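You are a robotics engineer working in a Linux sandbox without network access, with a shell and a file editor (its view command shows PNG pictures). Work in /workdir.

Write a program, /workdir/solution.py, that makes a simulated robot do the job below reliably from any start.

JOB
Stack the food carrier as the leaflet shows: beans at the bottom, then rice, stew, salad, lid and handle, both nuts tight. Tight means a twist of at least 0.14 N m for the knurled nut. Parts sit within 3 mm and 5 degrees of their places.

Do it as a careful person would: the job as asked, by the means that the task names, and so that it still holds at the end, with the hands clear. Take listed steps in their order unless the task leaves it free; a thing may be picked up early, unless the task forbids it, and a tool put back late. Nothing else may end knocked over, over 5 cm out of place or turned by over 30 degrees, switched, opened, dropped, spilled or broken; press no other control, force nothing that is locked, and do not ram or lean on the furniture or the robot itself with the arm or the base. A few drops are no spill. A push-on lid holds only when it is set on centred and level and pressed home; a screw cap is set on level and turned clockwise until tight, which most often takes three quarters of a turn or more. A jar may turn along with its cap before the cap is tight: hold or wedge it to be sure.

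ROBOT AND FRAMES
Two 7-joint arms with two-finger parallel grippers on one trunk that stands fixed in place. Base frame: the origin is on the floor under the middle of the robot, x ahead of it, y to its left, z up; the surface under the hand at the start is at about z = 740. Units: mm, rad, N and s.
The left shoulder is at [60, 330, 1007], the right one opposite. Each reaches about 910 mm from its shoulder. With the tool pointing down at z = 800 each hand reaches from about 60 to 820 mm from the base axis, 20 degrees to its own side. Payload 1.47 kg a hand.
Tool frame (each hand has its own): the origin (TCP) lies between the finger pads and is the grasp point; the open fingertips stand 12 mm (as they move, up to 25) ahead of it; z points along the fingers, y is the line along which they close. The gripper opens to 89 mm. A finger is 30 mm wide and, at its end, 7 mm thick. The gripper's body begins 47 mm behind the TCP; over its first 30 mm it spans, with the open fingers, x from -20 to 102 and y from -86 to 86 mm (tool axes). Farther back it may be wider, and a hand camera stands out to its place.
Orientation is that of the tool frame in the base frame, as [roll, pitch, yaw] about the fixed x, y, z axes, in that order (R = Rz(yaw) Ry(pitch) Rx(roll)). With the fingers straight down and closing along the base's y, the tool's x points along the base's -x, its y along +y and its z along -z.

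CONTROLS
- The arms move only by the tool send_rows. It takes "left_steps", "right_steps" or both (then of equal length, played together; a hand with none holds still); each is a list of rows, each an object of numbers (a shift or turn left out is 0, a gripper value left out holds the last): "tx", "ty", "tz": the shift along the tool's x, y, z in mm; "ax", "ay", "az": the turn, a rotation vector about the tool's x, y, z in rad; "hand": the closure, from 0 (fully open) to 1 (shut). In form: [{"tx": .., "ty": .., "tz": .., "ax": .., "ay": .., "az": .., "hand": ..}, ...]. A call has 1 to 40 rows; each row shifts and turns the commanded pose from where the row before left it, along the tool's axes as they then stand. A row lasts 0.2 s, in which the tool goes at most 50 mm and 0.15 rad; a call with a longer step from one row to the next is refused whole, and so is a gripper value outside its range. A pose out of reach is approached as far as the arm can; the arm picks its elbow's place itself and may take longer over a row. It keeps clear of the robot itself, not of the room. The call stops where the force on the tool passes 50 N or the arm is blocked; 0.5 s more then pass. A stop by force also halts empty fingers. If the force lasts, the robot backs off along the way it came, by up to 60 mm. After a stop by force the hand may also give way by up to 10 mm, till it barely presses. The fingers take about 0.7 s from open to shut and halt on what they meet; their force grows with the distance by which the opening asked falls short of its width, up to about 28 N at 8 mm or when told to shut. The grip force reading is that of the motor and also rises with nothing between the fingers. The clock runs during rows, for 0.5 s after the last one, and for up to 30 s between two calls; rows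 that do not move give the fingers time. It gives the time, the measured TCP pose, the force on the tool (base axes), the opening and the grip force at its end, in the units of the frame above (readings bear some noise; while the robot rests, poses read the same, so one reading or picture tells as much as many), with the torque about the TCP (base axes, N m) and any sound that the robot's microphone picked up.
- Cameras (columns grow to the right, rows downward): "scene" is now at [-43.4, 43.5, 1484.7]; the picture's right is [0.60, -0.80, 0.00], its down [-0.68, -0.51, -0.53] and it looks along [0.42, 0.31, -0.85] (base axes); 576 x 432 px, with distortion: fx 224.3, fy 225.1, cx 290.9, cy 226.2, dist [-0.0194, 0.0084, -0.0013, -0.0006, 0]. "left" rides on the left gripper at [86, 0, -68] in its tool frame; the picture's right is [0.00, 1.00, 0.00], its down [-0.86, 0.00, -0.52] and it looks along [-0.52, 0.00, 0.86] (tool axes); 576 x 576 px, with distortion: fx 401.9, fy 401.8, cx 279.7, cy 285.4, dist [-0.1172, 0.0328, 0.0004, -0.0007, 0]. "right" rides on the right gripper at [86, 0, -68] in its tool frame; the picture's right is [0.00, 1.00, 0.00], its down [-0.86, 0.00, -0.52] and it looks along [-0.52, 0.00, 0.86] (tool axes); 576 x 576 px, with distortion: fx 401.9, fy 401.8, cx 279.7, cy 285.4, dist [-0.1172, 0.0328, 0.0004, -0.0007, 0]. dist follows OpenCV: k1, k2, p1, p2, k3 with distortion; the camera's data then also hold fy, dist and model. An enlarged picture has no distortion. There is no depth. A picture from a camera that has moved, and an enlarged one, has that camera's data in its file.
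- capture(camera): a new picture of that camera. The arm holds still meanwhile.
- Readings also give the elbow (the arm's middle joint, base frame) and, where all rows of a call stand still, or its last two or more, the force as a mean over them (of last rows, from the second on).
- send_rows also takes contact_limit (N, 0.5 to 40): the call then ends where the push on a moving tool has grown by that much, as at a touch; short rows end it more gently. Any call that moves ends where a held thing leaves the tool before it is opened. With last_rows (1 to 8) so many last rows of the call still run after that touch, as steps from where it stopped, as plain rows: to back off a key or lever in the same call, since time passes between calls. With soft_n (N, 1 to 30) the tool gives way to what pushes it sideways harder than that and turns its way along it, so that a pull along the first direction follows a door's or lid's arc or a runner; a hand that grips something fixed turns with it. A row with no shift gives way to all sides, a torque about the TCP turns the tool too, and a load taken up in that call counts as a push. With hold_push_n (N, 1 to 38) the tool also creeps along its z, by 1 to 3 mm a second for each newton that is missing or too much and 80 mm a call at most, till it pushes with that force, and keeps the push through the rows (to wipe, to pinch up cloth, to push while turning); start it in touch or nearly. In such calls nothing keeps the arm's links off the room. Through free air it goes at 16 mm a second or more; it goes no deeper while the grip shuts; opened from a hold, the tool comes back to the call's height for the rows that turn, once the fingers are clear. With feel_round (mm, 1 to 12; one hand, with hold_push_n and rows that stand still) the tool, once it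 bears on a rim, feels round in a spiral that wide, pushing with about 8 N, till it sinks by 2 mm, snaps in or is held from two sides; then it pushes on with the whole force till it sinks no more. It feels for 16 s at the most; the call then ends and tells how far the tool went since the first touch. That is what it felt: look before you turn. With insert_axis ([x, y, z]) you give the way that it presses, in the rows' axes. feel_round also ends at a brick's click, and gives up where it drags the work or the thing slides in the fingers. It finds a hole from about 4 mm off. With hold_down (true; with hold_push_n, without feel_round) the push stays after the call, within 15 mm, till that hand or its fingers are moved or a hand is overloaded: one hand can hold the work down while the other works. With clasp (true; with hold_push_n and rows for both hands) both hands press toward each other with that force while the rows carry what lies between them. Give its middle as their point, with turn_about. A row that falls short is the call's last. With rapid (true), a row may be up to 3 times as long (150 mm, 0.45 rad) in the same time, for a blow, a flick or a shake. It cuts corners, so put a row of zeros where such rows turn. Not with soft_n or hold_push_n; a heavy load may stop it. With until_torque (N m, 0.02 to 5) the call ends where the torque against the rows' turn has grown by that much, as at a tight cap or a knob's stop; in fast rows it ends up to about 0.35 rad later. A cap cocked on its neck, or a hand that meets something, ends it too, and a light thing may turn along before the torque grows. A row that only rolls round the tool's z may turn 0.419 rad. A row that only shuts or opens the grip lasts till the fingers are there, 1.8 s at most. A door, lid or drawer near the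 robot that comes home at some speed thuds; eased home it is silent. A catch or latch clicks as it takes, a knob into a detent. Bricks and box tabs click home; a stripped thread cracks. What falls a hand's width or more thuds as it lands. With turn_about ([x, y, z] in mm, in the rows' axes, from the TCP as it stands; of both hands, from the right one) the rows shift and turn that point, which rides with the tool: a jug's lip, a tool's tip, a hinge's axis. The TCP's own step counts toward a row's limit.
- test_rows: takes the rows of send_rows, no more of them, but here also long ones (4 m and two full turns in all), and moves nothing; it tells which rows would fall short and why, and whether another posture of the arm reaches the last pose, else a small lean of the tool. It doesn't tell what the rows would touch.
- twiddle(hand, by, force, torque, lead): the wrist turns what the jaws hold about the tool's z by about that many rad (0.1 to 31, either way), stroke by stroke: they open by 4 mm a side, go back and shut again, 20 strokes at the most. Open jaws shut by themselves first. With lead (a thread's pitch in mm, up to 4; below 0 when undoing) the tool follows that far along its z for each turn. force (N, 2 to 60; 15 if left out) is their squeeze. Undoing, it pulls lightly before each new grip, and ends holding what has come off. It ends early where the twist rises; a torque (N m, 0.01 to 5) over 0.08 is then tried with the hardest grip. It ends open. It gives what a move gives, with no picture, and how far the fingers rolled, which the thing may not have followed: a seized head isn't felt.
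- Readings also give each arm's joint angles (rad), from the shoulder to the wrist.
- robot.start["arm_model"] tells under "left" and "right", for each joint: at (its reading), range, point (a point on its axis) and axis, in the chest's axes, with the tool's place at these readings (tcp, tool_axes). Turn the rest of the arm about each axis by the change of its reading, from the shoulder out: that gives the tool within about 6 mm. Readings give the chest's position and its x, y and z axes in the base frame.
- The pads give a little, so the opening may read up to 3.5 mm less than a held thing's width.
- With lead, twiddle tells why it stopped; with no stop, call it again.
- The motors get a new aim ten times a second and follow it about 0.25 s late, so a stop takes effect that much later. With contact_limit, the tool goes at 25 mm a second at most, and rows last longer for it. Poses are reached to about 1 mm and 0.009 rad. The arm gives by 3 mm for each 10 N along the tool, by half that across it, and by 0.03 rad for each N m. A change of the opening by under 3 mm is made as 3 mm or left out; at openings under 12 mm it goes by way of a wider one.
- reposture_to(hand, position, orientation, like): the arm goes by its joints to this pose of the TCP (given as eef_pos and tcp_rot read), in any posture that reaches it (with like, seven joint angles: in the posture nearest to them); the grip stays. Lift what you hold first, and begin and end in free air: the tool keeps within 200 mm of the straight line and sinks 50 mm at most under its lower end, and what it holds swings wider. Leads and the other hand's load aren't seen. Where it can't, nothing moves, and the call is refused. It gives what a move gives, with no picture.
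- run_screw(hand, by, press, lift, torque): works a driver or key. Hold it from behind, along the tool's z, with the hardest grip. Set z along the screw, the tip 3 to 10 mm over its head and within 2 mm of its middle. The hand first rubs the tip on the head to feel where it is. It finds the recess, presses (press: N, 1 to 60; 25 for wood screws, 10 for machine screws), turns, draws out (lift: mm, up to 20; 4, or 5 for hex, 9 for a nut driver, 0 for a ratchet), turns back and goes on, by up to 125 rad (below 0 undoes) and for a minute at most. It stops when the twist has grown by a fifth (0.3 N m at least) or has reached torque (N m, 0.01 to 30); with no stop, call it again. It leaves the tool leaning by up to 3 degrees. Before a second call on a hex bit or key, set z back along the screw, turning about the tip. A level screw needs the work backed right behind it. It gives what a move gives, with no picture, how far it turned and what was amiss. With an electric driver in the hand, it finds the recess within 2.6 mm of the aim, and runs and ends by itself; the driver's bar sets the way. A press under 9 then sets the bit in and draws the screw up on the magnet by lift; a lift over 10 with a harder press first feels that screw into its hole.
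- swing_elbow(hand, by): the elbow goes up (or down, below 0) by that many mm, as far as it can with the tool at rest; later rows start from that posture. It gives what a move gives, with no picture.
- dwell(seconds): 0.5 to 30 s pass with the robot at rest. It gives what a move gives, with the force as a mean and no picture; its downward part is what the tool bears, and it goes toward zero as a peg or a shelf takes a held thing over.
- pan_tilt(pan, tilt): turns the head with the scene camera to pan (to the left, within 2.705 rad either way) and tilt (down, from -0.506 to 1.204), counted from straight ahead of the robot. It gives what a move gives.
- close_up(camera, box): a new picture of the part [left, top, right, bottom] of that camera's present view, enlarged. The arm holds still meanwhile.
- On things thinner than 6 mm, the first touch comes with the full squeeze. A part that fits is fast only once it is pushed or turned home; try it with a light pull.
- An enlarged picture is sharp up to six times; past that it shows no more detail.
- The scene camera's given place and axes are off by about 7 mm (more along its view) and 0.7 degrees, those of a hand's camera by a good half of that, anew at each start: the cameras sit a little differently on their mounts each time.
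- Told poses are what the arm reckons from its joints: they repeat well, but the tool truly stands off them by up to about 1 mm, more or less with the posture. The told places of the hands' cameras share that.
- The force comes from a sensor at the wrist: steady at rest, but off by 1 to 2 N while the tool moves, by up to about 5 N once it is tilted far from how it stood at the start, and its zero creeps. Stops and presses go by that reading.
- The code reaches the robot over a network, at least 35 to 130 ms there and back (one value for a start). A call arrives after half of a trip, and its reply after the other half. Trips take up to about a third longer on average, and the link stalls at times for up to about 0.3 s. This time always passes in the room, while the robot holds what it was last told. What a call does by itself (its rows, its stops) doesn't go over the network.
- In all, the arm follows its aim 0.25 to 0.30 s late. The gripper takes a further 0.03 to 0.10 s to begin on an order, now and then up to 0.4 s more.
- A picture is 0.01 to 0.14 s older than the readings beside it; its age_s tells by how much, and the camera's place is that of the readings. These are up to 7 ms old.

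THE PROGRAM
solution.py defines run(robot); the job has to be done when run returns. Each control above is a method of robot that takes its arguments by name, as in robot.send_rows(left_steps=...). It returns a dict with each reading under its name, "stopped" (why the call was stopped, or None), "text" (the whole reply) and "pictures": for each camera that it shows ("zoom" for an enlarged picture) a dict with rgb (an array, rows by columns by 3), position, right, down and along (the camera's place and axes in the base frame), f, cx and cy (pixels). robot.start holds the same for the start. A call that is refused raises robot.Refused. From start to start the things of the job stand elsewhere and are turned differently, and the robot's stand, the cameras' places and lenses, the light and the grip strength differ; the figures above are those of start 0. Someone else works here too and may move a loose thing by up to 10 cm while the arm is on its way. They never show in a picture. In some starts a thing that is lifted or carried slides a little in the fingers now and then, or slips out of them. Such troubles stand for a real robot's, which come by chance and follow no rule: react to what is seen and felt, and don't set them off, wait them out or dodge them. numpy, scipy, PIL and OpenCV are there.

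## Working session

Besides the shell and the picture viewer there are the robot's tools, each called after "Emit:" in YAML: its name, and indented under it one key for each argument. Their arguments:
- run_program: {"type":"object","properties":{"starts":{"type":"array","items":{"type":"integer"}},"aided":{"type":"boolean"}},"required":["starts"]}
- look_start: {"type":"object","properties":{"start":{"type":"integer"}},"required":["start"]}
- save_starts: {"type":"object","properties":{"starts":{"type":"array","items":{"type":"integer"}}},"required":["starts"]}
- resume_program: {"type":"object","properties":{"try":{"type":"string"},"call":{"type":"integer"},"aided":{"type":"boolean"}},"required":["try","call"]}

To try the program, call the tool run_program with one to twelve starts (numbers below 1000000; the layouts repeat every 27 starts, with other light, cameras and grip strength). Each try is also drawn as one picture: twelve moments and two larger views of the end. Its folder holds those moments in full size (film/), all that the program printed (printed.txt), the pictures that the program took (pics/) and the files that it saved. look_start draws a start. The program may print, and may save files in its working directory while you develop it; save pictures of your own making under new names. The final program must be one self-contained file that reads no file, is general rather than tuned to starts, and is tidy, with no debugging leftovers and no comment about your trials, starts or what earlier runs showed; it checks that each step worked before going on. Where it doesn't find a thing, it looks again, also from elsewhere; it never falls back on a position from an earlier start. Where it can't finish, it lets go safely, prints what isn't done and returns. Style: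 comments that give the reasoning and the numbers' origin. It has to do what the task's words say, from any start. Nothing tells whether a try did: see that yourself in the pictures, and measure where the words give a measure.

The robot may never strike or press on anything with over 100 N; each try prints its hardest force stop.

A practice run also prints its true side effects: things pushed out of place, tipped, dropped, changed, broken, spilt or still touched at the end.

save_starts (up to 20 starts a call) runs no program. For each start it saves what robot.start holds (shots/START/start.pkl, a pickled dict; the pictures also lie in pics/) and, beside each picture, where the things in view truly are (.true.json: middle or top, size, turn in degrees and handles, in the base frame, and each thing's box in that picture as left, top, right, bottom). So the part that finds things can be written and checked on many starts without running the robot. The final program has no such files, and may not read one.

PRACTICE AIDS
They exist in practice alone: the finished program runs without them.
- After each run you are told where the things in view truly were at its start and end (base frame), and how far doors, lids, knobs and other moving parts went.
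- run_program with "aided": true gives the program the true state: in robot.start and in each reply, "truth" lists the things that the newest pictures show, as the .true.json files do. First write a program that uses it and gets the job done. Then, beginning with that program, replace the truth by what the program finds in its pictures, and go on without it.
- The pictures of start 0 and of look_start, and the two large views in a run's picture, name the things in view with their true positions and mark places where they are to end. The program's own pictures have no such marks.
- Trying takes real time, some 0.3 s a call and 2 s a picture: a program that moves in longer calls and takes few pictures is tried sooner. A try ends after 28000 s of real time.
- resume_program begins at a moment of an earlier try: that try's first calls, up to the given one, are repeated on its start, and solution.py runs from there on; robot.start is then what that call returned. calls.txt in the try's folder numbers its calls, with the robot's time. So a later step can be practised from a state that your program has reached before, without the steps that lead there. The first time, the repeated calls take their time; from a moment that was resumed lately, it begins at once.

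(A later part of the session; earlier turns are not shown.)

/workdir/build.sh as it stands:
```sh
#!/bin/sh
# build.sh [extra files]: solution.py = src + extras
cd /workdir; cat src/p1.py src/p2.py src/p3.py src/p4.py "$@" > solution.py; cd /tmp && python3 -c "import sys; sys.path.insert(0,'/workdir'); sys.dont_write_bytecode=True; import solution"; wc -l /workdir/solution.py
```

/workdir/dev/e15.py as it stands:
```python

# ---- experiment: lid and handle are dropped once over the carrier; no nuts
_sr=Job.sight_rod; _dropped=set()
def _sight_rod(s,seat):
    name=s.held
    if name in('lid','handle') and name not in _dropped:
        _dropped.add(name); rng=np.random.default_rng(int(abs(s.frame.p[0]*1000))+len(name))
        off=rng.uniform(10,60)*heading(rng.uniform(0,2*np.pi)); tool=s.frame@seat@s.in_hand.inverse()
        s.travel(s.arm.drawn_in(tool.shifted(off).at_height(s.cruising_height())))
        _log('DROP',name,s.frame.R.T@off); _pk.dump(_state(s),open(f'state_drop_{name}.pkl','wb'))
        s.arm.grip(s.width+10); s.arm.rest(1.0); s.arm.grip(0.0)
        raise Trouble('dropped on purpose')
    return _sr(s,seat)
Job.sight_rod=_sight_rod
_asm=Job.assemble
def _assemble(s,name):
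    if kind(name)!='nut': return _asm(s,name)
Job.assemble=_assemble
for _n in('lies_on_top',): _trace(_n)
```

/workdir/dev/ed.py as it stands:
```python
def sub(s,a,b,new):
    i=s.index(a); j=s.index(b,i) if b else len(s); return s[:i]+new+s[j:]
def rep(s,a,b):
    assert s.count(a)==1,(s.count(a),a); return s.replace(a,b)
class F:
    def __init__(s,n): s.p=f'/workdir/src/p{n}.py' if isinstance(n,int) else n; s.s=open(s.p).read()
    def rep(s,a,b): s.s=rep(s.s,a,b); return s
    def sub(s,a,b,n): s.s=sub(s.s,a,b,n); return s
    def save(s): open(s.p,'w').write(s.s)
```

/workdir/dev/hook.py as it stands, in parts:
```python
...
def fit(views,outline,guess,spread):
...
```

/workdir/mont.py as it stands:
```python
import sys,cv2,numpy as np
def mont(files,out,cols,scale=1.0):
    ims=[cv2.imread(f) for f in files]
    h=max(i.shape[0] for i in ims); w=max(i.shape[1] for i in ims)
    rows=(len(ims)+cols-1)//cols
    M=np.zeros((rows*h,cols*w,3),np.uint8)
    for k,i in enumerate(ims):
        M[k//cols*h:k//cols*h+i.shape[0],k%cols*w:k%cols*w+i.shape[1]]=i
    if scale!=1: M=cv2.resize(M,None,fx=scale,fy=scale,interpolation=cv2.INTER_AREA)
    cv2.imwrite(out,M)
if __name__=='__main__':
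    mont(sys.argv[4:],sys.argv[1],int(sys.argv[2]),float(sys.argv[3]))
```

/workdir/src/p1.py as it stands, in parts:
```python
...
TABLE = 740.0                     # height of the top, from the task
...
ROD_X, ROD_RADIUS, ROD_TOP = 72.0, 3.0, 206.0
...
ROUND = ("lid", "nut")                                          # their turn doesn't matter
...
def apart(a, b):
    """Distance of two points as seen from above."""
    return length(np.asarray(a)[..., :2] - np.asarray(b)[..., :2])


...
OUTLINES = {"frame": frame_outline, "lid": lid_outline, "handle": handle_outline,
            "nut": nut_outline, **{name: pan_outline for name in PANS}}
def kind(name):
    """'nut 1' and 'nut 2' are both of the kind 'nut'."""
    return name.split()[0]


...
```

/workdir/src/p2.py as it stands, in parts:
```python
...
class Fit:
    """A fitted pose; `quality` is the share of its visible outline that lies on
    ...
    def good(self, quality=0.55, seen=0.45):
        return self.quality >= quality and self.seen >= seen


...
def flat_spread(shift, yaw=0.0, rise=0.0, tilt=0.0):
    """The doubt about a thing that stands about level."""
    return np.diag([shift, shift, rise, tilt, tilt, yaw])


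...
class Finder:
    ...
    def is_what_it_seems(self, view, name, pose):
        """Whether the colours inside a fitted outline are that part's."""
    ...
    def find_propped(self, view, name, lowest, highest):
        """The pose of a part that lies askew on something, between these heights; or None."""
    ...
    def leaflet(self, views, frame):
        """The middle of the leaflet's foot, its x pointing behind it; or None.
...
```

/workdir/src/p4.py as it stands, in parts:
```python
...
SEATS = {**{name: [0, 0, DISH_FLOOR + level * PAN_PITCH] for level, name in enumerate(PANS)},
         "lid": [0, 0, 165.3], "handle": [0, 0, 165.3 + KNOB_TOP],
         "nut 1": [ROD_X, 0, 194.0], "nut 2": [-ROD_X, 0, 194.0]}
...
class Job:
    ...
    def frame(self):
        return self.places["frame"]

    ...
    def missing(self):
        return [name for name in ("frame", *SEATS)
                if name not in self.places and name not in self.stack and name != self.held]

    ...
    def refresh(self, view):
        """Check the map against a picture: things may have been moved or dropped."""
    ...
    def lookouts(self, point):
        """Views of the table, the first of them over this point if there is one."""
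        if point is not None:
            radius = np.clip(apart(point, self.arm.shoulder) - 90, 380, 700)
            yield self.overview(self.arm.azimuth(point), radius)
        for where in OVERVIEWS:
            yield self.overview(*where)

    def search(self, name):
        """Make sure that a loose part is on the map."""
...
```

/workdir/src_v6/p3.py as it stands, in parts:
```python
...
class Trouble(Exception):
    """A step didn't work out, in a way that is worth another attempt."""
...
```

View /tmp/m.png

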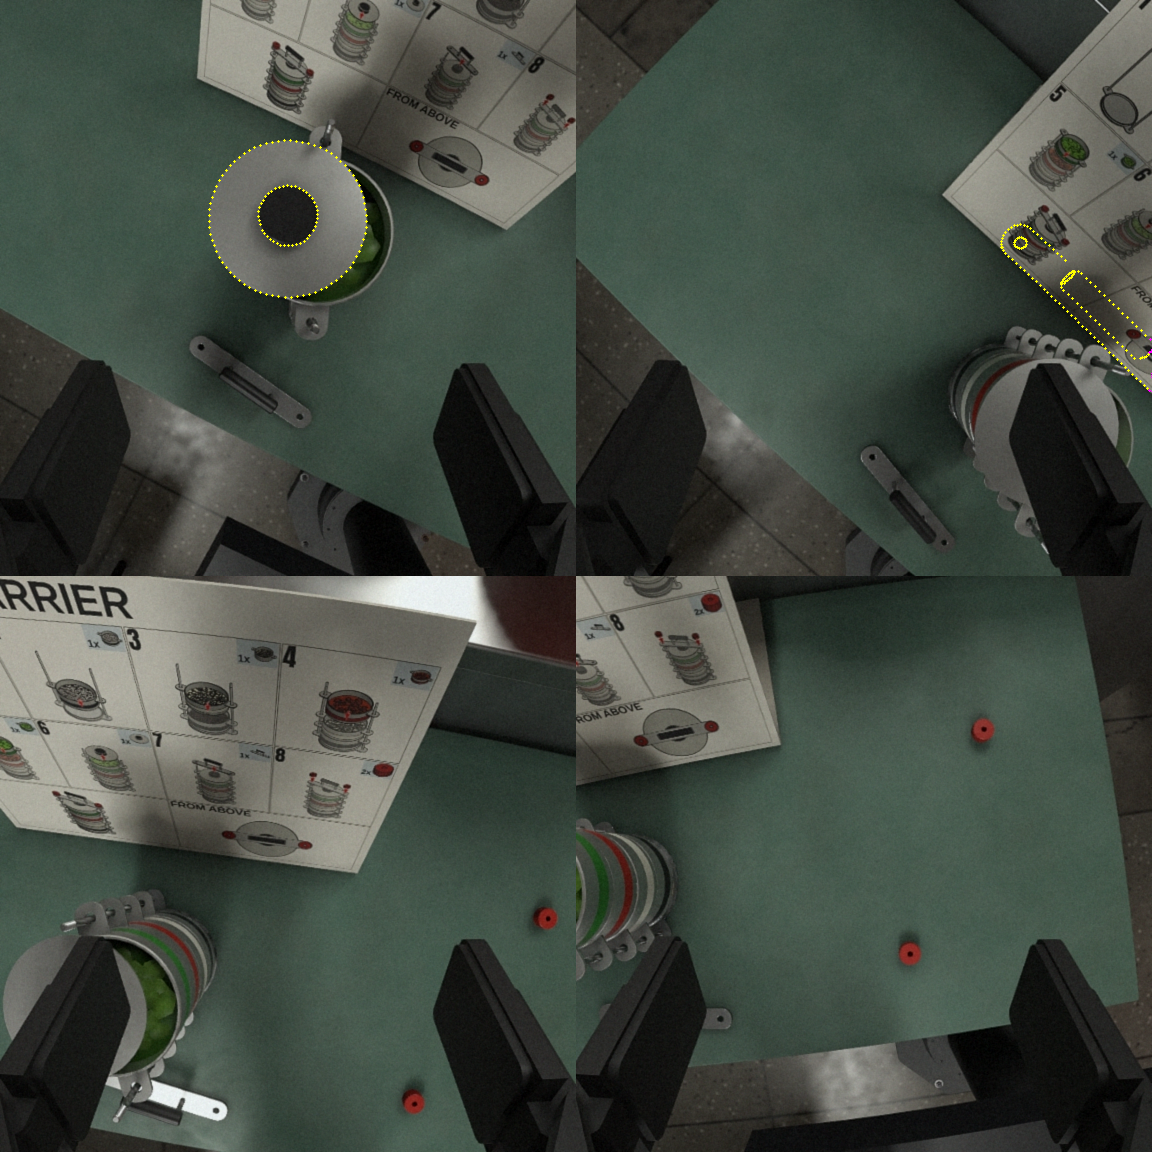

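```bash
cd /workdir; cat > /tmp/ed2.py <<'EOF'
import sys; sys.path.insert(0,'/workdir/dev'); sys.dont_write_bytecode=True
from ed import F
F(2).sub('''    def find_propped(''','''    def leaflet(self, views, frame):''','''    def find_propped(self, view, name, lowest, highest, near, within):
        """The pose of a part that lies askew on something, between these heights; or None."""
        # 10 mm of height change a rim's apparent radius by one cell of a plan.
        guesses = [pose for base in np.arange(lowest, highest + 5, 10)
                   for _, pose in self.guesses(view, {name}, base) if apart(pose.p, near) < within]
        # An outline that is free to tilt finds edges more easily: ask more of it.
        best = Fit(None, 0.72, 0.0)
        for pose in guesses:
            for share in (1.0, 1.0, 0.4):     # each fit gets about 0.2 rad nearer to a steep tilt
                spread = share * flat_spread(3.0, 0.0 if name in ROUND else 0.05, 5.0, 0.12)
                result = fit([view], OUTLINES[name], pose, spread)
                pose = result.pose
            if result.good(best.quality) and self.is_what_it_seems(view, name, pose):
                best = result
        return best.pose

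''').save()
F(4).sub('''    def search(self, name):''','''    # ------------------------------------------------------------ seeing the carrier''','''    def search(self, name):
        """Make sure that a loose part is on the map."""
        if name not in self.places:
            for view in self.lookouts(self.last_seen):
                self.refresh(view)
                if name in self.places:
                    return
            # What has dropped may have come to lean on a neighbour or on the frame's foot.
            if self.last_seen is None or not self.look_for_propped(name, self.last_seen, 250, 0, 30):
                raise Trouble("it is nowhere to be seen")

    def look_for_propped(self, name, near, within, lowest, highest):
        """Enter a part on the map if it lies on something near a point, this high over the table."""
        if kind(name) != "nut":
            pose = self.finder.find_propped(next(self.lookouts(near)), name,
                                            TABLE + lowest, TABLE + highest, near, within)
            if pose:
                self.places[name] = pose
        return name in self.places

    def lies_on_top(self, name):
        """Whether a part that was lost near the carrier has dropped onto it.

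        It may hide a rod there, so it has to come off before the carrier is measured.
        """
        return (name in self.missing() and self.last_seen is not None
                and apart(self.last_seen, self.frame.p) < 140
                and self.look_for_propped(name, self.frame.p, ROD_X, SEATS[name][2] - 12, ROD_TOP))

''').save()
EOF
python3 /tmp/ed2.py; ./build.sh dev/hook.py dev/e15.py
```

```text
2135 /workdir/solution.py
```

Emit:
run_program:
  starts: [453,500,501,502,503,504,505,506,507,508,509,510]
  aided: true

```text
start 453: the program ran to its end; ended at 1161 s after 470 calls; force stops 0; side effects: lc handle on the floor; picture: runs/038_start453/film.png
truly, at the start (base frame, mm): carrier frame middle [534.0, 539.0, 843.0], turned 23.0 degrees; black bean pan middle [377.0, 306.0, 763.0], turned 1.0 degrees; white rice pan middle [565.0, 778.0, 763.0], turned -83.0 degrees; red stew pan middle [366.0, 797.0, 763.0], turned -138.0 degrees; green salad pan middle [549.0, 263.0, 763.0], turned -95.0 degrees; carrier lid middle [506.0, 991.0, 751.0], turned 63.0 degrees; carrying handle middle [365.0, 524.0, 764.0], turned -98.0 degrees; knurled nut middle [406.0, 216.0, 748.0], turned 95.0 degrees; knurled nut middle [654.0, 92.0, 748.0], turned 16.0 degrees
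truly, at the end (base frame, mm): carrier frame middle [533.0, 538.0, 843.0], turned 23.0 degrees; black bean pan middle [533.0, 537.0, 768.0], turned 23.0 degrees; white rice pan middle [533.0, 537.0, 808.0], turned -157.0 degrees; red stew pan middle [534.0, 537.0, 848.0], turned -157.0 degrees; green salad pan middle [534.0, 538.0, 888.0], turned 23.0 degrees; carrier lid middle [534.0, 537.0, 916.0], turned 34.0 degrees; carrying handle middle [524.0, 877.0, 24.0], turned -91.0 degrees; knurled nut middle [406.0, 216.0, 748.0], turned 95.0 degrees; knurled nut middle [654.0, 92.0, 748.0], turned 16.0 degrees
[169] lid: dropped on purpose
[213] handle: dropped on purpose
[241] handle: it is nowhere to be seen
[269] handle: it is nowhere to be seen
[297] handle: it is nowhere to be seen
[325] handle: it is nowhere to be seen
[353] handle: it is nowhere to be seen
[383] handle: it is nowhere to be seen
[411] handle: it is nowhere to be seen
[439] handle: it is nowhere to be seen
[469] handle: it is nowhere to be seen
[470] Not done: handle, nut 1, nut 2

start 500: the program ran to its end; ended at 376 s after 254 calls; force stops 0; side effects: none; picture: runs/038_start500/film.png
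truly, at the start (base frame, mm): carrier frame middle [678.0, 321.0, 843.0], turned -95.0 degrees; black bean pan middle [540.0, 10.0, 763.0], turned 111.0 degrees; white rice pan middle [735.0, 525.0, 763.0], turned -91.0 degrees; red stew pan middle [573.0, 564.0, 763.0], turned -86.0 degrees; green salad pan middle [728.0, 91.0, 763.0], turned -90.0 degrees; carrier lid middle [609.0, 805.0, 751.0], turned -161.0 degrees; carrying handle middle [517.0, 320.0, 764.0], turned -87.0 degrees; knurled nut middle [719.0, -165.0, 748.0], turned 29.0 degrees; knurled nut middle [860.0, 39.0, 748.0], turned -159.0 degrees
truly, at the end (base frame, mm): carrier frame middle [679.0, 321.0, 843.0], turned -95.0 degrees; black bean pan middle [679.0, 322.0, 768.0], turned 85.0 degrees; white rice pan middle [680.0, 321.0, 808.0], turned -95.0 degrees; red stew pan middle [679.0, 322.0, 848.0], turned -95.0 degrees; green salad pan middle [679.0, 321.0, 888.0], turned -95.0 degrees; carrier lid middle [678.0, 321.0, 916.0], turned -155.0 degrees; carrying handle middle [679.0, 321.0, 952.0], turned -95.0 degrees; knurled nut middle [719.0, -165.0, 748.0], turned 29.0 degrees; knurled nut middle [860.0, 39.0, 748.0], turned -159.0 degrees
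[171] lid: dropped on purpose
[215] handle: dropped on purpose
[254] The carrier is stacked and both nuts are tight.

start 501: the program ran to its end; ended at 347 s after 219 calls; force stops 0; side effects: none; picture: runs/038_start501/film.png
truly, at the start (base frame, mm): carrier frame middle [664.0, 437.0, 843.0], turned 66.0 degrees; black bean pan middle [565.0, 199.0, 763.0], turned -84.0 degrees; white rice pan middle [709.0, 651.0, 763.0], turned -89.0 degrees; red stew pan middle [525.0, 644.0, 763.0], turned -92.0 degrees; green salad pan middle [710.0, 215.0, 763.0], turned -90.0 degrees; carrier lid middle [561.0, 841.0, 751.0], turned 39.0 degrees; carrying handle middle [531.0, 401.0, 764.0], turned -93.0 degrees; knurled nut middle [571.0, 71.0, 748.0], turned 95.0 degrees; knurled nut middle [637.0, 0.0, 748.0], turned 29.0 degrees
truly, at the end (base frame, mm): carrier frame middle [664.0, 437.0, 843.0], turned 65.0 degrees; black bean pan middle [664.0, 436.0, 768.0], turned -115.0 degrees; white rice pan middle [664.0, 436.0, 808.0], turned -115.0 degrees; red stew pan middle [663.0, 437.0, 848.0], turned -115.0 degrees; green salad pan middle [664.0, 436.0, 888.0], turned -115.0 degrees; carrier lid middle [662.0, 436.0, 916.0], turned -4.0 degrees; carrying handle middle [777.0, 375.0, 750.0], turned -87.0 degrees; knurled nut middle [571.0, 71.0, 748.0], turned 95.0 degrees; knurled nut middle [637.0, 0.0, 748.0], turned 29.0 degrees
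[22] beans: it isn't where it was
[162] lid: dropped on purpose
[206] handle: dropped on purpose
[214] handle: it is out of reach
[218] handle: it is out of reach
[218] handle: it is out of reach
[218] handle: it is out of reach
[218] handle: it is out of reach
[218] handle: it is out of reach
[218] handle: it is out of reach
[218] handle: it is out of reach
[218] handle: it is out of reach
[219] Not done: handle, nut 1, nut 2

start 502: the program ran to its end; ended at 495 s after 327 calls; force stops 0; side effects: none; picture: runs/038_start502/film.png
truly, at the start (base frame, mm): carrier frame middle [624.0, 423.0, 843.0], turned 10.0 degrees; black bean pan middle [507.0, 233.0, 763.0], turned -83.0 degrees; white rice pan middle [667.0, 634.0, 763.0], turned -91.0 degrees; red stew pan middle [500.0, 799.0, 763.0], turned 65.0 degrees; green salad pan middle [663.0, 206.0, 763.0], turned -87.0 degrees; carrier lid middle [713.0, 891.0, 751.0], turned 80.0 degrees; carrying handle middle [473.0, 496.0, 764.0], turned -75.0 degrees; knurled nut middle [523.0, 79.0, 748.0], turned 12.0 degrees; knurled nut middle [806.0, 12.0, 748.0], turned 61.0 degrees
truly, at the end (base frame, mm): carrier frame middle [624.0, 423.0, 843.0], turned 10.0 degrees; black bean pan middle [624.0, 424.0, 768.0], turned 11.0 degrees; white rice pan middle [625.0, 424.0, 808.0], turned -170.0 degrees; red stew pan middle [624.0, 423.0, 848.0], turned 10.0 degrees; green salad pan middle [623.0, 424.0, 888.0], turned 10.0 degrees; carrier lid middle [623.0, 425.0, 916.0], turned 47.0 degrees; carrying handle middle [625.0, 423.0, 952.0], turned -169.0 degrees; knurled nut middle [523.0, 79.0, 748.0], turned 12.0 degrees; knurled nut middle [806.0, 12.0, 748.0], turned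 61.0 degrees
[143] lid: stopped in row 5 (left hand): the held thing left the tool
[153] lid: it isn't where it was
[194] lid: dropped on purpose
[238] handle: dropped on purpose
[327] The carrier is stacked and both nuts are tight.

start 503: the program ran to its end; ended at 1139 s after 478 calls; force stops 0; side effects: lc handle on the floor; picture: runs/038_start503/film.png
truly, at the start (base frame, mm): carrier frame middle [522.0, 489.0, 843.0], turned 92.0 degrees; black bean pan middle [443.0, 274.0, 763.0], turned -87.0 degrees; white rice pan middle [610.0, 695.0, 763.0], turned -90.0 degrees; red stew pan middle [457.0, 749.0, 763.0], turned -78.0 degrees; green salad pan middle [587.0, 249.0, 763.0], turned 96.0 degrees; carrier lid middle [657.0, 925.0, 751.0], turned -168.0 degrees; carrying handle middle [398.0, 516.0, 764.0], turned -96.0 degrees; knurled nut middle [418.0, 122.0, 748.0], turned 80.0 degrees; knurled nut middle [606.0, 56.0, 748.0], turned 112.0 degrees
truly, at the end (base frame, mm): carrier frame middle [522.0, 489.0, 843.0], turned 92.0 degrees; black bean pan middle [524.0, 488.0, 768.0], turned -88.0 degrees; white rice pan middle [523.0, 488.0, 808.0], turned -88.0 degrees; red stew pan middle [523.0, 489.0, 848.0], turned -88.0 degrees; green salad pan middle [524.0, 489.0, 888.0], turned 92.0 degrees; carrier lid middle [525.0, 490.0, 916.0], turned -151.0 degrees; knurled nut middle [418.0, 122.0, 748.0], turned 80.0 degrees; knurled nut middle [606.0, 56.0, 748.0], turned 112.0 degrees
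[173] lid: dropped on purpose
[217] handle: dropped on purpose
[245] handle: it is nowhere to be seen
[273] handle: it is nowhere to be seen
[303] handle: it is nowhere to be seen
[331] handle: it is nowhere to be seen
[361] handle: it is nowhere to be seen
[389] handle: it is nowhere to be seen
[419] handle: it is nowhere to be seen
[447] handle: it is nowhere to be seen
[477] handle: it is nowhere to be seen
[478] Not done: handle, nut 1, nut 2

start 504: the program ran to its end; ended at 1126 s after 469 calls; force stops 0; side effects: none; picture: runs/038_start504/film.png
truly, at the start (base frame, mm): carrier frame middle [711.0, 398.0, 843.0], turned -90.0 degrees; black bean pan middle [530.0, 131.0, 763.0], turned -111.0 degrees; white rice pan middle [707.0, 602.0, 763.0], turned -88.0 degrees; red stew pan middle [538.0, 578.0, 763.0], turned -82.0 degrees; green salad pan middle [697.0, 136.0, 763.0], turned -86.0 degrees; carrier lid middle [659.0, 827.0, 751.0], turned -142.0 degrees; carrying handle middle [571.0, 376.0, 764.0], turned -120.0 degrees; knurled nut middle [511.0, -68.0, 748.0], turned -53.0 degrees; knurled nut middle [752.0, -15.0, 748.0], turned -97.0 degrees
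truly, at the end (base frame, mm): carrier frame middle [711.0, 398.0, 843.0], turned -90.0 degrees; black bean pan middle [711.0, 398.0, 768.0], turned -90.0 degrees; white rice pan middle [711.0, 398.0, 808.0], turned -90.0 degrees; red stew pan middle [710.0, 399.0, 848.0], turned -90.0 degrees; green salad pan middle [711.0, 398.0, 888.0], turned -90.0 degrees; carrier lid middle [710.0, 398.0, 916.0], turned -172.0 degrees; carrying handle middle [786.0, 399.0, 764.0], turned -91.0 degrees; knurled nut middle [511.0, -68.0, 748.0], turned -53.0 degrees; knurled nut middle [752.0, -15.0, 748.0], turned -97.0 degrees
[172] lid: dropped on purpose
[216] handle: dropped on purpose
[244] handle: it is nowhere to be seen
[272] handle: it is nowhere to be seen
[300] handle: it is nowhere to be seen
[328] handle: it is nowhere to be seen
[356] handle: it is nowhere to be seen
[384] handle: it is nowhere to be seen
[412] handle: it is nowhere to be seen
[440] handle: it is nowhere to be seen
[468] handle: it is nowhere to be seen
[469] Not done: handle, nut 1, nut 2

start 505: the program ran to its end; ended at 464 s after 309 calls; force stops 0; side effects: none; picture: runs/038_start505/film.png
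truly, at the start (base frame, mm): carrier frame middle [695.0, 331.0, 843.0], turned -57.0 degrees; black bean pan middle [573.0, 65.0, 763.0], turned -89.0 degrees; white rice pan middle [724.0, 539.0, 763.0], turned -89.0 degrees; red stew pan middle [535.0, 665.0, 763.0], turned 46.0 degrees; green salad pan middle [714.0, 107.0, 763.0], turned -84.0 degrees; carrier lid middle [800.0, 759.0, 751.0], turned 35.0 degrees; carrying handle middle [540.0, 396.0, 764.0], turned -103.0 degrees; knurled nut middle [659.0, -66.0, 748.0], turned 153.0 degrees; knurled nut middle [814.0, -58.0, 748.0], turned 133.0 degrees
truly, at the end (base frame, mm): carrier frame middle [690.0, 332.0, 843.0], turned -57.0 degrees; black bean pan middle [689.0, 333.0, 768.0], turned -57.0 degrees; white rice pan middle [689.0, 333.0, 808.0], turned -57.0 degrees; red stew pan middle [690.0, 332.0, 848.0], turned -57.0 degrees; green salad pan middle [691.0, 332.0, 888.0], turned -57.0 degrees; carrier lid middle [690.0, 332.0, 916.0], turned 11.0 degrees; carrying handle middle [690.0, 332.0, 952.0], turned 123.0 degrees; knurled nut middle [659.0, -66.0, 748.0], turned 153.0 degrees; knurled nut middle [814.0, -58.0, 748.0], turned 133.0 degrees
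truly, parts that move: can flattener lever turns from 0 (shut) to 78 (open) degrees: -0 at the start, -0 to -0 on the way, -0 at the end
[180] lid: dropped on purpose
[191] lid: stopped in row 5 (left hand): the held thing left the tool
[235] handle: dropped on purpose
[309] The carrier is stacked and both nuts are tight.

start 506: the program ran to its end; ended at 1164 s after 484 calls; force stops 0; side effects: none; picture: runs/038_start506/film.png
truly, at the start (base frame, mm): carrier frame middle [648.0, 413.0, 843.0], turned 108.0 degrees; black bean pan middle [484.0, 190.0, 763.0], turned 2.0 degrees; white rice pan middle [659.0, 624.0, 763.0], turned -76.0 degrees; red stew pan middle [496.0, 694.0, 763.0], turned -91.0 degrees; green salad pan middle [648.0, 189.0, 763.0], turned -90.0 degrees; carrier lid middle [700.0, 823.0, 751.0], turned -23.0 degrees; carrying handle middle [453.0, 481.0, 764.0], turned -94.0 degrees; knurled nut middle [643.0, 66.0, 748.0], turned 169.0 degrees; knurled nut middle [677.0, -15.0, 748.0], turned -19.0 degrees
truly, at the end (base frame, mm): carrier frame middle [648.0, 413.0, 843.0], turned 108.0 degrees; black bean pan middle [648.0, 412.0, 768.0], turned 108.0 degrees; white rice pan middle [649.0, 413.0, 808.0], turned -72.0 degrees; red stew pan middle [648.0, 414.0, 848.0], turned -72.0 degrees; green salad pan middle [648.0, 413.0, 888.0], turned -72.0 degrees; carrier lid middle [648.0, 413.0, 916.0], turned -11.0 degrees; carrying handle middle [743.0, 409.0, 764.0], turned -86.0 degrees; knurled nut middle [643.0, 66.0, 748.0], turned 169.0 degrees; knurled nut middle [677.0, -15.0, 748.0], turned -19.0 degrees
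[142] lid: it isn't where it was
[183] lid: dropped on purpose
[227] handle: dropped on purpose
[255] handle: it is nowhere to be seen
[283] handle: it is nowhere to be seen
[311] handle: it is nowhere to be seen
[341] handle: it is nowhere to be seen
[369] handle: it is nowhere to be seen
[397] handle: it is nowhere to be seen
[427] handle: it is nowhere to be seen
[455] handle: it is nowhere to be seen
[483] handle: it is nowhere to be seen
[484] Not done: handle, nut 1, nut 2

start 507: the program ran to its end; ended at 415 s after 284 calls; force stops 0; side effects: none; picture: runs/038_start507/film.png
truly, at the start (base frame, mm): carrier frame middle [534.0, 539.0, 843.0], turned 23.0 degrees; black bean pan middle [377.0, 306.0, 763.0], turned 1.0 degrees; white rice pan middle [565.0, 778.0, 763.0], turned -83.0 degrees; red stew pan middle [366.0, 797.0, 763.0], turned -138.0 degrees; green salad pan middle [549.0, 263.0, 763.0], turned -95.0 degrees; carrier lid middle [506.0, 991.0, 751.0], turned 63.0 degrees; carrying handle middle [365.0, 524.0, 764.0], turned -98.0 degrees; knurled nut middle [406.0, 216.0, 748.0], turned 95.0 degrees; knurled nut middle [654.0, 92.0, 748.0], turned 16.0 degrees
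truly, at the end (base frame, mm): carrier frame middle [534.0, 539.0, 843.0], turned 23.0 degrees; black bean pan middle [535.0, 538.0, 768.0], turned 23.0 degrees; white rice pan middle [534.0, 538.0, 808.0], turned -157.0 degrees; red stew pan middle [534.0, 539.0, 848.0], turned -157.0 degrees; green salad pan middle [534.0, 538.0, 888.0], turned 23.0 degrees; carrier lid middle [535.0, 540.0, 916.0], turned 28.0 degrees; carrying handle middle [534.0, 539.0, 952.0], turned -157.0 degrees; knurled nut middle [406.0, 216.0, 748.0], turned 95.0 degrees; knurled nut middle [654.0, 92.0, 748.0], turned 16.0 degrees
[180] lid: dropped on purpose
[224] handle: dropped on purpose
[284] The carrier is stacked and both nuts are tight.

start 508: the program ran to its end; ended at 422 s after 272 calls; force stops 0; side effects: none; picture: runs/038_start508/film.png
truly, at the start (base frame, mm): carrier frame middle [698.0, 370.0, 843.0], turned -83.0 degrees; black bean pan middle [526.0, 148.0, 763.0], turned -67.0 degrees; white rice pan middle [701.0, 596.0, 763.0], turned -107.0 degrees; red stew pan middle [506.0, 607.0, 763.0], turned -93.0 degrees; green salad pan middle [706.0, 168.0, 763.0], turned -95.0 degrees; carrier lid middle [613.0, 811.0, 751.0], turned -155.0 degrees; carrying handle middle [544.0, 387.0, 764.0], turned 120.0 degrees; knurled nut middle [641.0, -70.0, 748.0], turned 96.0 degrees; knurled nut middle [550.0, -14.0, 748.0], turned 105.0 degrees
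truly, at the end (base frame, mm): carrier frame middle [698.0, 370.0, 843.0], turned -83.0 degrees; black bean pan middle [698.0, 369.0, 768.0], turned -83.0 degrees; white rice pan middle [698.0, 369.0, 808.0], turned -83.0 degrees; red stew pan middle [698.0, 370.0, 848.0], turned -83.0 degrees; green salad pan middle [699.0, 370.0, 888.0], turned -83.0 degrees; carrier lid middle [699.0, 371.0, 916.0], turned 84.0 degrees; carrying handle middle [698.0, 370.0, 952.0], turned -83.0 degrees; knurled nut middle [641.0, -70.0, 748.0], turned 96.0 degrees; knurled nut middle [550.0, -14.0, 748.0], turned 105.0 degrees
[169] lid: dropped on purpose
[213] handle: dropped on purpose
[272] The carrier is stacked and both nuts are tight.

start 509: the program ran to its end; ended at 491 s after 333 calls; force stops 0; side effects: none; picture: runs/038_start509/film.png
truly, at the start (base frame, mm): carrier frame middle [703.0, 391.0, 843.0], turned 92.0 degrees; black bean pan middle [548.0, 114.0, 763.0], turned 104.0 degrees; white rice pan middle [716.0, 614.0, 763.0], turned -82.0 degrees; red stew pan middle [510.0, 583.0, 763.0], turned 131.0 degrees; green salad pan middle [720.0, 201.0, 763.0], turned -90.0 degrees; carrier lid middle [746.0, 847.0, 751.0], turned -27.0 degrees; carrying handle middle [539.0, 375.0, 764.0], turned -85.0 degrees; knurled nut middle [659.0, -72.0, 748.0], turned -57.0 degrees; knurled nut middle [681.0, 30.0, 748.0], turned -84.0 degrees
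truly, at the end (base frame, mm): carrier frame middle [703.0, 391.0, 843.0], turned 92.0 degrees; black bean pan middle [703.0, 391.0, 768.0], turned 92.0 degrees; white rice pan middle [704.0, 391.0, 808.0], turned -88.0 degrees; red stew pan middle [703.0, 391.0, 848.0], turned 92.0 degrees; green salad pan middle [704.0, 392.0, 888.0], turned -88.0 degrees; carrier lid middle [703.0, 391.0, 916.0], turned 27.0 degrees; carrying handle middle [704.0, 391.0, 952.0], turned 92.0 degrees; knurled nut middle [659.0, -72.0, 748.0], turned -57.0 degrees; knurled nut middle [681.0, 30.0, 748.0], turned -84.0 degrees
[60] rice: stopped in row 5 (left hand): the held thing left the tool
[106] stew: stopped in row 5 (left hand): the held thing left the tool
[207] lid: dropped on purpose
[213] lid: it isn't where it was
[257] handle: dropped on purpose
[333] The carrier is stacked and both nuts are tight.

start 510: the program ran to its end; ended at 377 s after 252 calls; force stops 0; side effects: none; picture: runs/038_start510/film.png
truly, at the start (base frame, mm): carrier frame middle [701.0, 392.0, 843.0], turned -81.0 degrees; black bean pan middle [540.0, 26.0, 763.0], turned -115.0 degrees; white rice pan middle [720.0, 624.0, 763.0], turned -90.0 degrees; red stew pan middle [538.0, 635.0, 763.0], turned -122.0 degrees; green salad pan middle [728.0, 157.0, 763.0], turned -95.0 degrees; carrier lid middle [766.0, 840.0, 751.0], turned 110.0 degrees; carrying handle middle [557.0, 367.0, 764.0], turned -122.0 degrees; knurled nut middle [737.0, 37.0, 748.0], turned -95.0 degrees; knurled nut middle [696.0, -68.0, 748.0], turned -131.0 degrees
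truly, at the end (base frame, mm): carrier frame middle [701.0, 393.0, 843.0], turned -81.0 degrees; black bean pan middle [701.0, 394.0, 768.0], turned -81.0 degrees; white rice pan middle [701.0, 392.0, 808.0], turned -82.0 degrees; red stew pan middle [702.0, 392.0, 848.0], turned -82.0 degrees; green salad pan middle [702.0, 391.0, 888.0], turned -81.0 degrees; carrier lid middle [701.0, 392.0, 916.0], turned 79.0 degrees; carrying handle middle [701.0, 393.0, 952.0], turned -81.0 degrees; knurled nut middle [737.0, 37.0, 748.0], turned -95.0 degrees; knurled nut middle [696.0, -68.0, 748.0], turned -131.0 degrees
[169] lid: dropped on purpose
[213] handle: dropped on purpose
[252] The carrier is stacked and both nuts are tight.
```

```bash
cd /workdir; for s in 453 500 501 502 503 504 505 506 507 508 509 510; do echo "== $s"; awk '/DROP/{print substr($0,1,60); w=1; nm=$0~/lid/?"lid":"handle"; next} w&&/truth/{match($0,nm"\\([^)]*\\)"); if(RSTART){print "   ",substr($0,RSTART,RLENGTH); w=0}} /fit find_propped/{l=$0} /fit sight_part/&&d{print "   ",substr($0,14,110)} /DROP/{d=1} /lies_on_top/{} />> (drag|set_down)/{print "   ",$0} /fit sight_part (lid|handle)/{print "    ",substr($0,14,100)}' runs/038_start$s/log.txt | tail -n +1 | cut -c1-130 | head -14; done
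```

```text
== 453
       fit sight_part lid q1.00 s0.86 at [507.2 990.8 741.1] yaw-0.5 tilt0.0 d [-0.1 -0.   1.1] [0. 0. 0.
    [146   228] >> set_down
       fit sight_part lid q0.97 s0.92 at [529.1 728.3 740.9] yaw0.0 tilt0.0 d [ 0.  -0.2  0.9] [0. 0. 0.]
[166   255] DROP lid [-13.38  -6.82   0.  ]
    lid(524,528,892,y34,t16)
       fit sight_part lid q0.90 s0.94 at [522.4 526.2 911.8] yaw-0.6 tilt16.7 d [0.  0.2 0.2] [-0.3  1.2 
       fit sight_part handle q0.91 s1.00 at [365.5 523.6 740.3] yaw81.9 tilt0.0 d [ 0.1 -0.5  0.3] [ 0.  
[210   311] DROP handle [-40.48  30.31   0.  ]
    handle(524,877,0,y-91,t0)
== 500
       fit sight_part lid q0.95 s0.92 at [609.9 804.6 740.3] yaw-0.0 tilt0.0 d [ 0.2 -0.   0.3] [0. 0. 0.
    [148   228] >> set_down
       fit sight_part lid q0.96 s0.94 at [673.3 510.2 740.4] yaw0.0 tilt0.0 d [-0.1 -0.3  0.4] [0. 0. 0.]
[168   255] DROP lid [ -8.93 -12.97   0.  ]
    lid(685,316,898,y-156,t7)
       fit sight_part lid q0.96 s0.94 at [686.4 314.6 908.7] yaw0.2 tilt7.0 d [-0.1  0.  -0.1] [-0.1  0. 
       fit sight_part handle q0.92 s1.00 at [517.3 319.3 740. ] yaw92.8 tilt0.0 d [ 0.1  0.  -0. ] [0. 0.
[212   309] DROP handle [39.02 -3.02  0.  ]
    [215   312] >> set_down
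    handle(599,172,740,y-95,t0)
       fit sight_part handle q0.92 s1.00 at [599.4 171.4 740.1] yaw85.2 tilt0.0 d [0.  0.2 0.1] [ 0.  0. 
== 501
       fit sight_part lid q0.85 s0.93 at [561.1 841.5 740.3] yaw0.0 tilt0.0 d [-0.1  0.4  0.3] [0. 0. 0.]
[159   256] DROP lid [-13.5   33.89   0.  ]
    lid(627,440,911,y0,t0)
       fit sight_part lid q0.97 s0.92 at [627.4 440.2 910.8] yaw-0.1 tilt0.6 d [-0.1  0.  -0.2] [-0.   0.
       fit sight_part handle q0.81 s1.00 at [531.2 400.8 739.4] yaw86.7 tilt0.0 d [ 0.2 -0.3 -0.6] [ 0.  
[203   314] DROP handle [ 9.94 -6.8   0.  ]
    handle(777,375,734,y-87,t98)
    [214   334] >> drag handle
    [218   340] >> drag handle
    [218   340] >> drag handle
    [218   340] >> drag handle
    [218   340] >> drag handle
    [218   340] >> drag handle
    [218   340] >> drag handle
== 502
       fit sight_part lid q0.96 s0.86 at [712.9 892.6 741.2] yaw1.2 tilt0.0 d [-0.3  0.7  1.2] [0. 0. 0.]
       fit sight_part lid q0.06 s0.86 at [715.1 890.6 740. ] yaw0.0 tilt0.0 d [ 0.9 -0.6 -0. ] [0. 0. 0.]
       fit sight_part lid q0.94 s0.87 at [641.9 871.1 741.3] yaw0.0 tilt0.0 d [-0.8  0.4  1.3] [0. 0. 0.]
    [171   264] >> set_down
       fit sight_part lid q0.98 s0.94 at [619.5 612.5 740.6] yaw0.0 tilt0.0 d [-0.1  0.6  0.6] [0. 0. 0.]
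[191   292] DROP lid [  6.18 -38.93   0.  ]
    lid(637,384,911,y42,t0)
       fit sight_part lid q0.97 s0.94 at [637.7 384.5 911.2] yaw-0.4 tilt0.5 d [ 0.   0.1 -0. ] [0. 0. 0.
       fit sight_part handle q0.95 s1.00 at [473.2 496.9 740.2] yaw105.4 tilt0.0 d [-0.5  0.3  0.2] [ 0. 
[235   354] DROP handle [ 32.61 -31.26   0.  ]
    handle(735,223,734,y-101,t98)
       fit sight_part handle q0.80 s0.86 at [712.2 227.4 754.3] yaw78.7 tilt82.0 d [-0.1  0.7  0.7] [-0. 
    [258   394] >> set_down
       fit sight_part handle q0.74 s0.87 at [570.7 209.8 753.2] yaw124.7 tilt82.0 d [-1.9  0.5 -0.4] [ 0.
== 503
       fit sight_part lid q0.98 s0.85 at [657.2 925.8 741.8] yaw-0.1 tilt0.0 d [-0.8 -0.1  1.8] [0. 0. 0.
    [150   224] >> set_down
       fit sight_part lid q0.97 s0.92 at [566.6 734.6 741.2] yaw0.0 tilt0.0 d [ 0.1 -0.6  1.2] [0. 0. 0.]
[170   251] DROP lid [-23.3   27.89   0.  ]
    lid(476,468,911,y-153,t0)
       fit sight_part lid q0.87 s0.93 at [477.3 468.7 911.4] yaw0.0 tilt0.2 d [-0.  -0.  -0.5] [-0.   0.1
       fit sight_part handle q0.68 s1.00 at [398.7 516.1 739.9] yaw83.9 tilt0.0 d [ 0.1 -0.2 -0.1] [0.  0
[214   311] DROP handle [-34.66  46.21   0.  ]
    handle(245,557,-6,y-112,t98)
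== 504
       fit sight_part lid q0.98 s0.89 at [659.2 826.9 740.6] yaw0.3 tilt0.0 d [0.1 0.  0.6] [0. 0. 0.] ov
    [149   230] >> set_down
       fit sight_part lid q0.98 s0.95 at [667.8 582.4 740.7] yaw0.0 tilt0.0 d [0.3 0.3 0.7] [0. 0. 0.] ov
[169   258] DROP lid [44.73 15.78  0.  ]
    lid(708,415,879,y147,t26)
       fit sight_part lid q0.93 s0.93 at [708.5 420.  915.8] yaw-1.3 tilt26.5 d [-0.2 -0.1  0.6] [1.3 0.6
       fit sight_part handle q0.91 s1.00 at [571.5 375.8 740. ] yaw59.7 tilt0.0 d [ 0.2 -0.1  0. ] [0.  0
[213   313] DROP handle [ 37.21 -11.05   0.  ]
    handle(786,399,737,y-91,t169)
== 505
       fit sight_part lid q0.98 s0.85 at [800.  757.8 740.6] yaw1.0 tilt0.0 d [-0.4 -0.1  0.6] [0. 0. 0.]
    [157   240] >> set_down
       fit sight_part lid q0.82 s0.92 at [686.6 521.6 740.5] yaw0.0 tilt0.0 d [-0.2  0.   0.5] [0. 0. 0.]
[177   267] DROP lid [-5.85 13.92  0.  ]
    lid(688,326,898,y12,t7)
       fit sight_part lid q0.96 s0.92 at [687.8 324.4 908.7] yaw-0.2 tilt7.5 d [ 0.  -0.4  0.1] [-0.  0. 
       fit sight_part lid q0.98 s0.92 at [688.2 324.7 908. ] yaw-0.6 tilt8.0 d [ 0.1  0.1 -0.2] [-0.   0.
       fit sight_part handle q0.89 s1.00 at [540.1 396.1 740.1] yaw77.2 tilt0.0 d [-0.1  0.3  0.1] [0.  0
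[232   340] DROP handle [ 10.14 -37.01   0.  ]
    handle(764,422,734,y-67,t98)
       fit sight_part handle q0.59 s0.91 at [785.  431.5 754.4] yaw-66.7 tilt82.0 d [-0.3  0.2  0.8] [-0.
    [255   378] >> set_down
       fit sight_part handle q0.72 s0.85 at [651.3 585.3 753.5] yaw-15.6 tilt82.0 d [ 0.3  0.8 -0.1] [-0.
    [272   412] >> set_down
== 506
       fit sight_part lid q0.14 s0.86 at [702.1 822.  739.9] yaw0.2 tilt0.0 d [ 1.5 -0.  -0.1] [0. 0. 0.]
       fit sight_part lid q0.92 s0.85 at [741.1 873.7 740.6] yaw0.0 tilt0.0 d [ 0.1 -0.2  0.6] [0. 0. 0.]
    [160   238] >> set_down
       fit sight_part lid q0.85 s0.93 at [642.4 632.5 740.4] yaw0.0 tilt0.0 d [ 0.2 -0.2  0.4] [0. 0. 0.]
[180   266] DROP lid [31.35 25.68  0.  ]
    lid(642,418,899,y-10,t7)
       fit sight_part lid q0.95 s0.93 at [641.7 418.4 908. ] yaw-0.0 tilt7.2 d [ 0.1  0.3 -0.4] [ 0.   0.
       fit sight_part handle q0.88 s1.00 at [453.3 481.  740.2] yaw85.9 tilt0.0 d [ 0.6 -0.5  0.2] [ 0.  
[224   318] DROP handle [-38.44  -8.71   0.  ]
    handle(743,409,740,y-86,t0)
== 507
       fit sight_part lid q1.00 s0.87 at [506.5 990.2 740.6] yaw0.7 tilt0.0 d [0.2 0.4 0.6] [0. 0. 0.] ov
    [157   230] >> set_down
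       fit sight_part lid q0.93 s0.94 at [529.6 728.6 740.7] yaw0.0 tilt0.0 d [0.2 0.3 0.7] [0. 0. 0.] ov
[177   257] DROP lid [-39.69   3.81   0.  ]
    lid(518,531,884,y32,t26)
       fit sight_part lid q0.83 s0.94 at [513.4 528.6 916. ] yaw-0.2 tilt26.6 d [0.8 0.6 1. ] [-0.2  1.1 
       fit sight_part handle q0.92 s1.00 at [364.8 523.3 740.2] yaw82.0 tilt0.0 d [0.1 0.1 0.2] [ 0.  0. 
[221   310] DROP handle [-38.53 -18.07   0.  ]
    handle(450,300,734,y-146,t98)
       fit sight_part handle q0.74 s0.91 at [463.8 278.7 753.3] yaw-145.5 tilt82.0 d [ 0.8 -1.1 -0.3] [-0
    [244   354] >> set_down
       fit sight_part handle q0.88 s1.00 at [587.8 354.7 740.3] yaw93.0 tilt0.0 d [0.1 0.4 0.3] [ 0.   0.
== 508
       fit sight_part lid q1.00 s0.91 at [613.  811.5 741. ] yaw-0.1 tilt0.0 d [-0.   0.2  1. ] [0. 0. 0.
    [146   230] >> set_down
       fit sight_part lid q0.98 s0.93 at [655.9 554.6 740.7] yaw0.0 tilt0.0 d [ 0.5 -0.   0.7] [0. 0. 0.]
[166   258] DROP lid [-22.87  37.13   0.  ]
    lid(665,343,911,y127,t0)
       fit sight_part lid q0.98 s0.93 at [664.7 343.1 911.2] yaw0.0 tilt0.5 d [-0.1  0.2  0. ] [0.  0.1 0
       fit sight_part handle q0.95 s1.00 at [544.5 387.7 739.9] yaw119.9 tilt0.0 d [ 0.3  0.5 -0.1] [ 0. 
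[210   315] DROP handle [-6.83 41.46  0.  ]
    handle(450,266,734,y170,t98)
       fit sight_part handle q0.85 s0.86 at [454.3 289.7 753.4] yaw-10.4 tilt82.0 d [ 0.2  1.1 -0.2] [-0.
    [233   355] >> set_down
       fit sight_part handle q0.92 s1.00 at [594.3 249.2 739.8] yaw81.2 tilt0.0 d [ 0.2  0.1 -0.2] [0. 0.
== 509
       fit sight_part lid q0.99 s0.85 at [747.5 848.4 741.9] yaw0.3 tilt0.0 d [-0.1 -0.3  1.9] [0. 0. 0.]
    [184   263] >> set_down
       fit sight_part lid q0.96 s0.94 at [660.4 576.2 740.6] yaw0.0 tilt0.0 d [ 0.3 -0.6  0.6] [0. 0. 0.]
[204   289] DROP lid [44.42  8.67  0.  ]
    lid(701,412,881,y-14,t31)
       fit sight_part lid q0.48 s0.94 at [702.5 417.1 918.9] yaw-1.2 tilt16.0 d [0.1 1.6 0.1] [-0.7 -0.7 
       fit sight_part lid q0.82 s0.92 at [701.  419.2 920.1] yaw-1.8 tilt31.6 d [-1.2  0.6  2.4] [ 2.9  1
       fit sight_part handle q0.92 s1.00 at [540.2 375.1 739.8] yaw94.6 tilt0.0 d [-0.2 -0.4 -0.2] [ 0.  
[254   356] DROP handle [-19.99 -41.8    0.  ]
    handle(767,314,734,y-102,t98)
       fit sight_part handle q0.85 s0.91 at [792.4 310.7 754.4] yaw-101.6 tilt82.0 d [-0.5 -0.2  0.8] [-0
    [283   414] >> set_down
       fit sight_part handle q0.70 s0.90 at [662.4 173.8 753.3] yaw-155.3 tilt82.0 d [ 0.8 -1.3 -0.3] [-0
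    [300   444] >> set_down
== 510
       fit sight_part lid q0.98 s0.85 at [768.2 838.6 741.2] yaw-0.5 tilt0.0 d [ 0.1 -0.6  1.2] [0. 0. 0.
    [146   228] >> set_down
       fit sight_part lid q0.94 s0.92 at [659.4 576.1 740.7] yaw0.0 tilt0.0 d [-0.1  0.   0.7] [0. 0. 0.]
[166   255] DROP lid [16.27 -0.78  0.  ]
    lid(697,408,881,y129,t26)
       fit sight_part lid q0.87 s0.92 at [696.7 411.4 915.6] yaw-0.1 tilt25.4 d [-0.2 -0.2 -0.5] [ 0.   0
       fit sight_part handle q0.88 s1.00 at [557.1 365.4 740.2] yaw57.7 tilt0.0 d [ 0.6 -0.7  0.2] [0.  0
[210   310] DROP handle [ 42.07 -10.6    0.  ]
    [213   314] >> set_down
    handle(624,248,740,y-82,t0)
       fit sight_part handle q0.89 s1.00 at [624.2 246.5 740.3] yaw98.4 tilt0.0 d [-0.2 -0.4  0.3] [ 0.  
```

```bash
cd /workdir; f(){ ls runs/038_start$1/pics/*left.png | tail -$2 | head -1; }; python3 mont.py /tmp/m.png 3 0.75 $(f 501 1) $(f 504 1) $(f 506 1) $(f 501 2) $(f 504 9) $(f 506 9)
```

```text
(no output)
```

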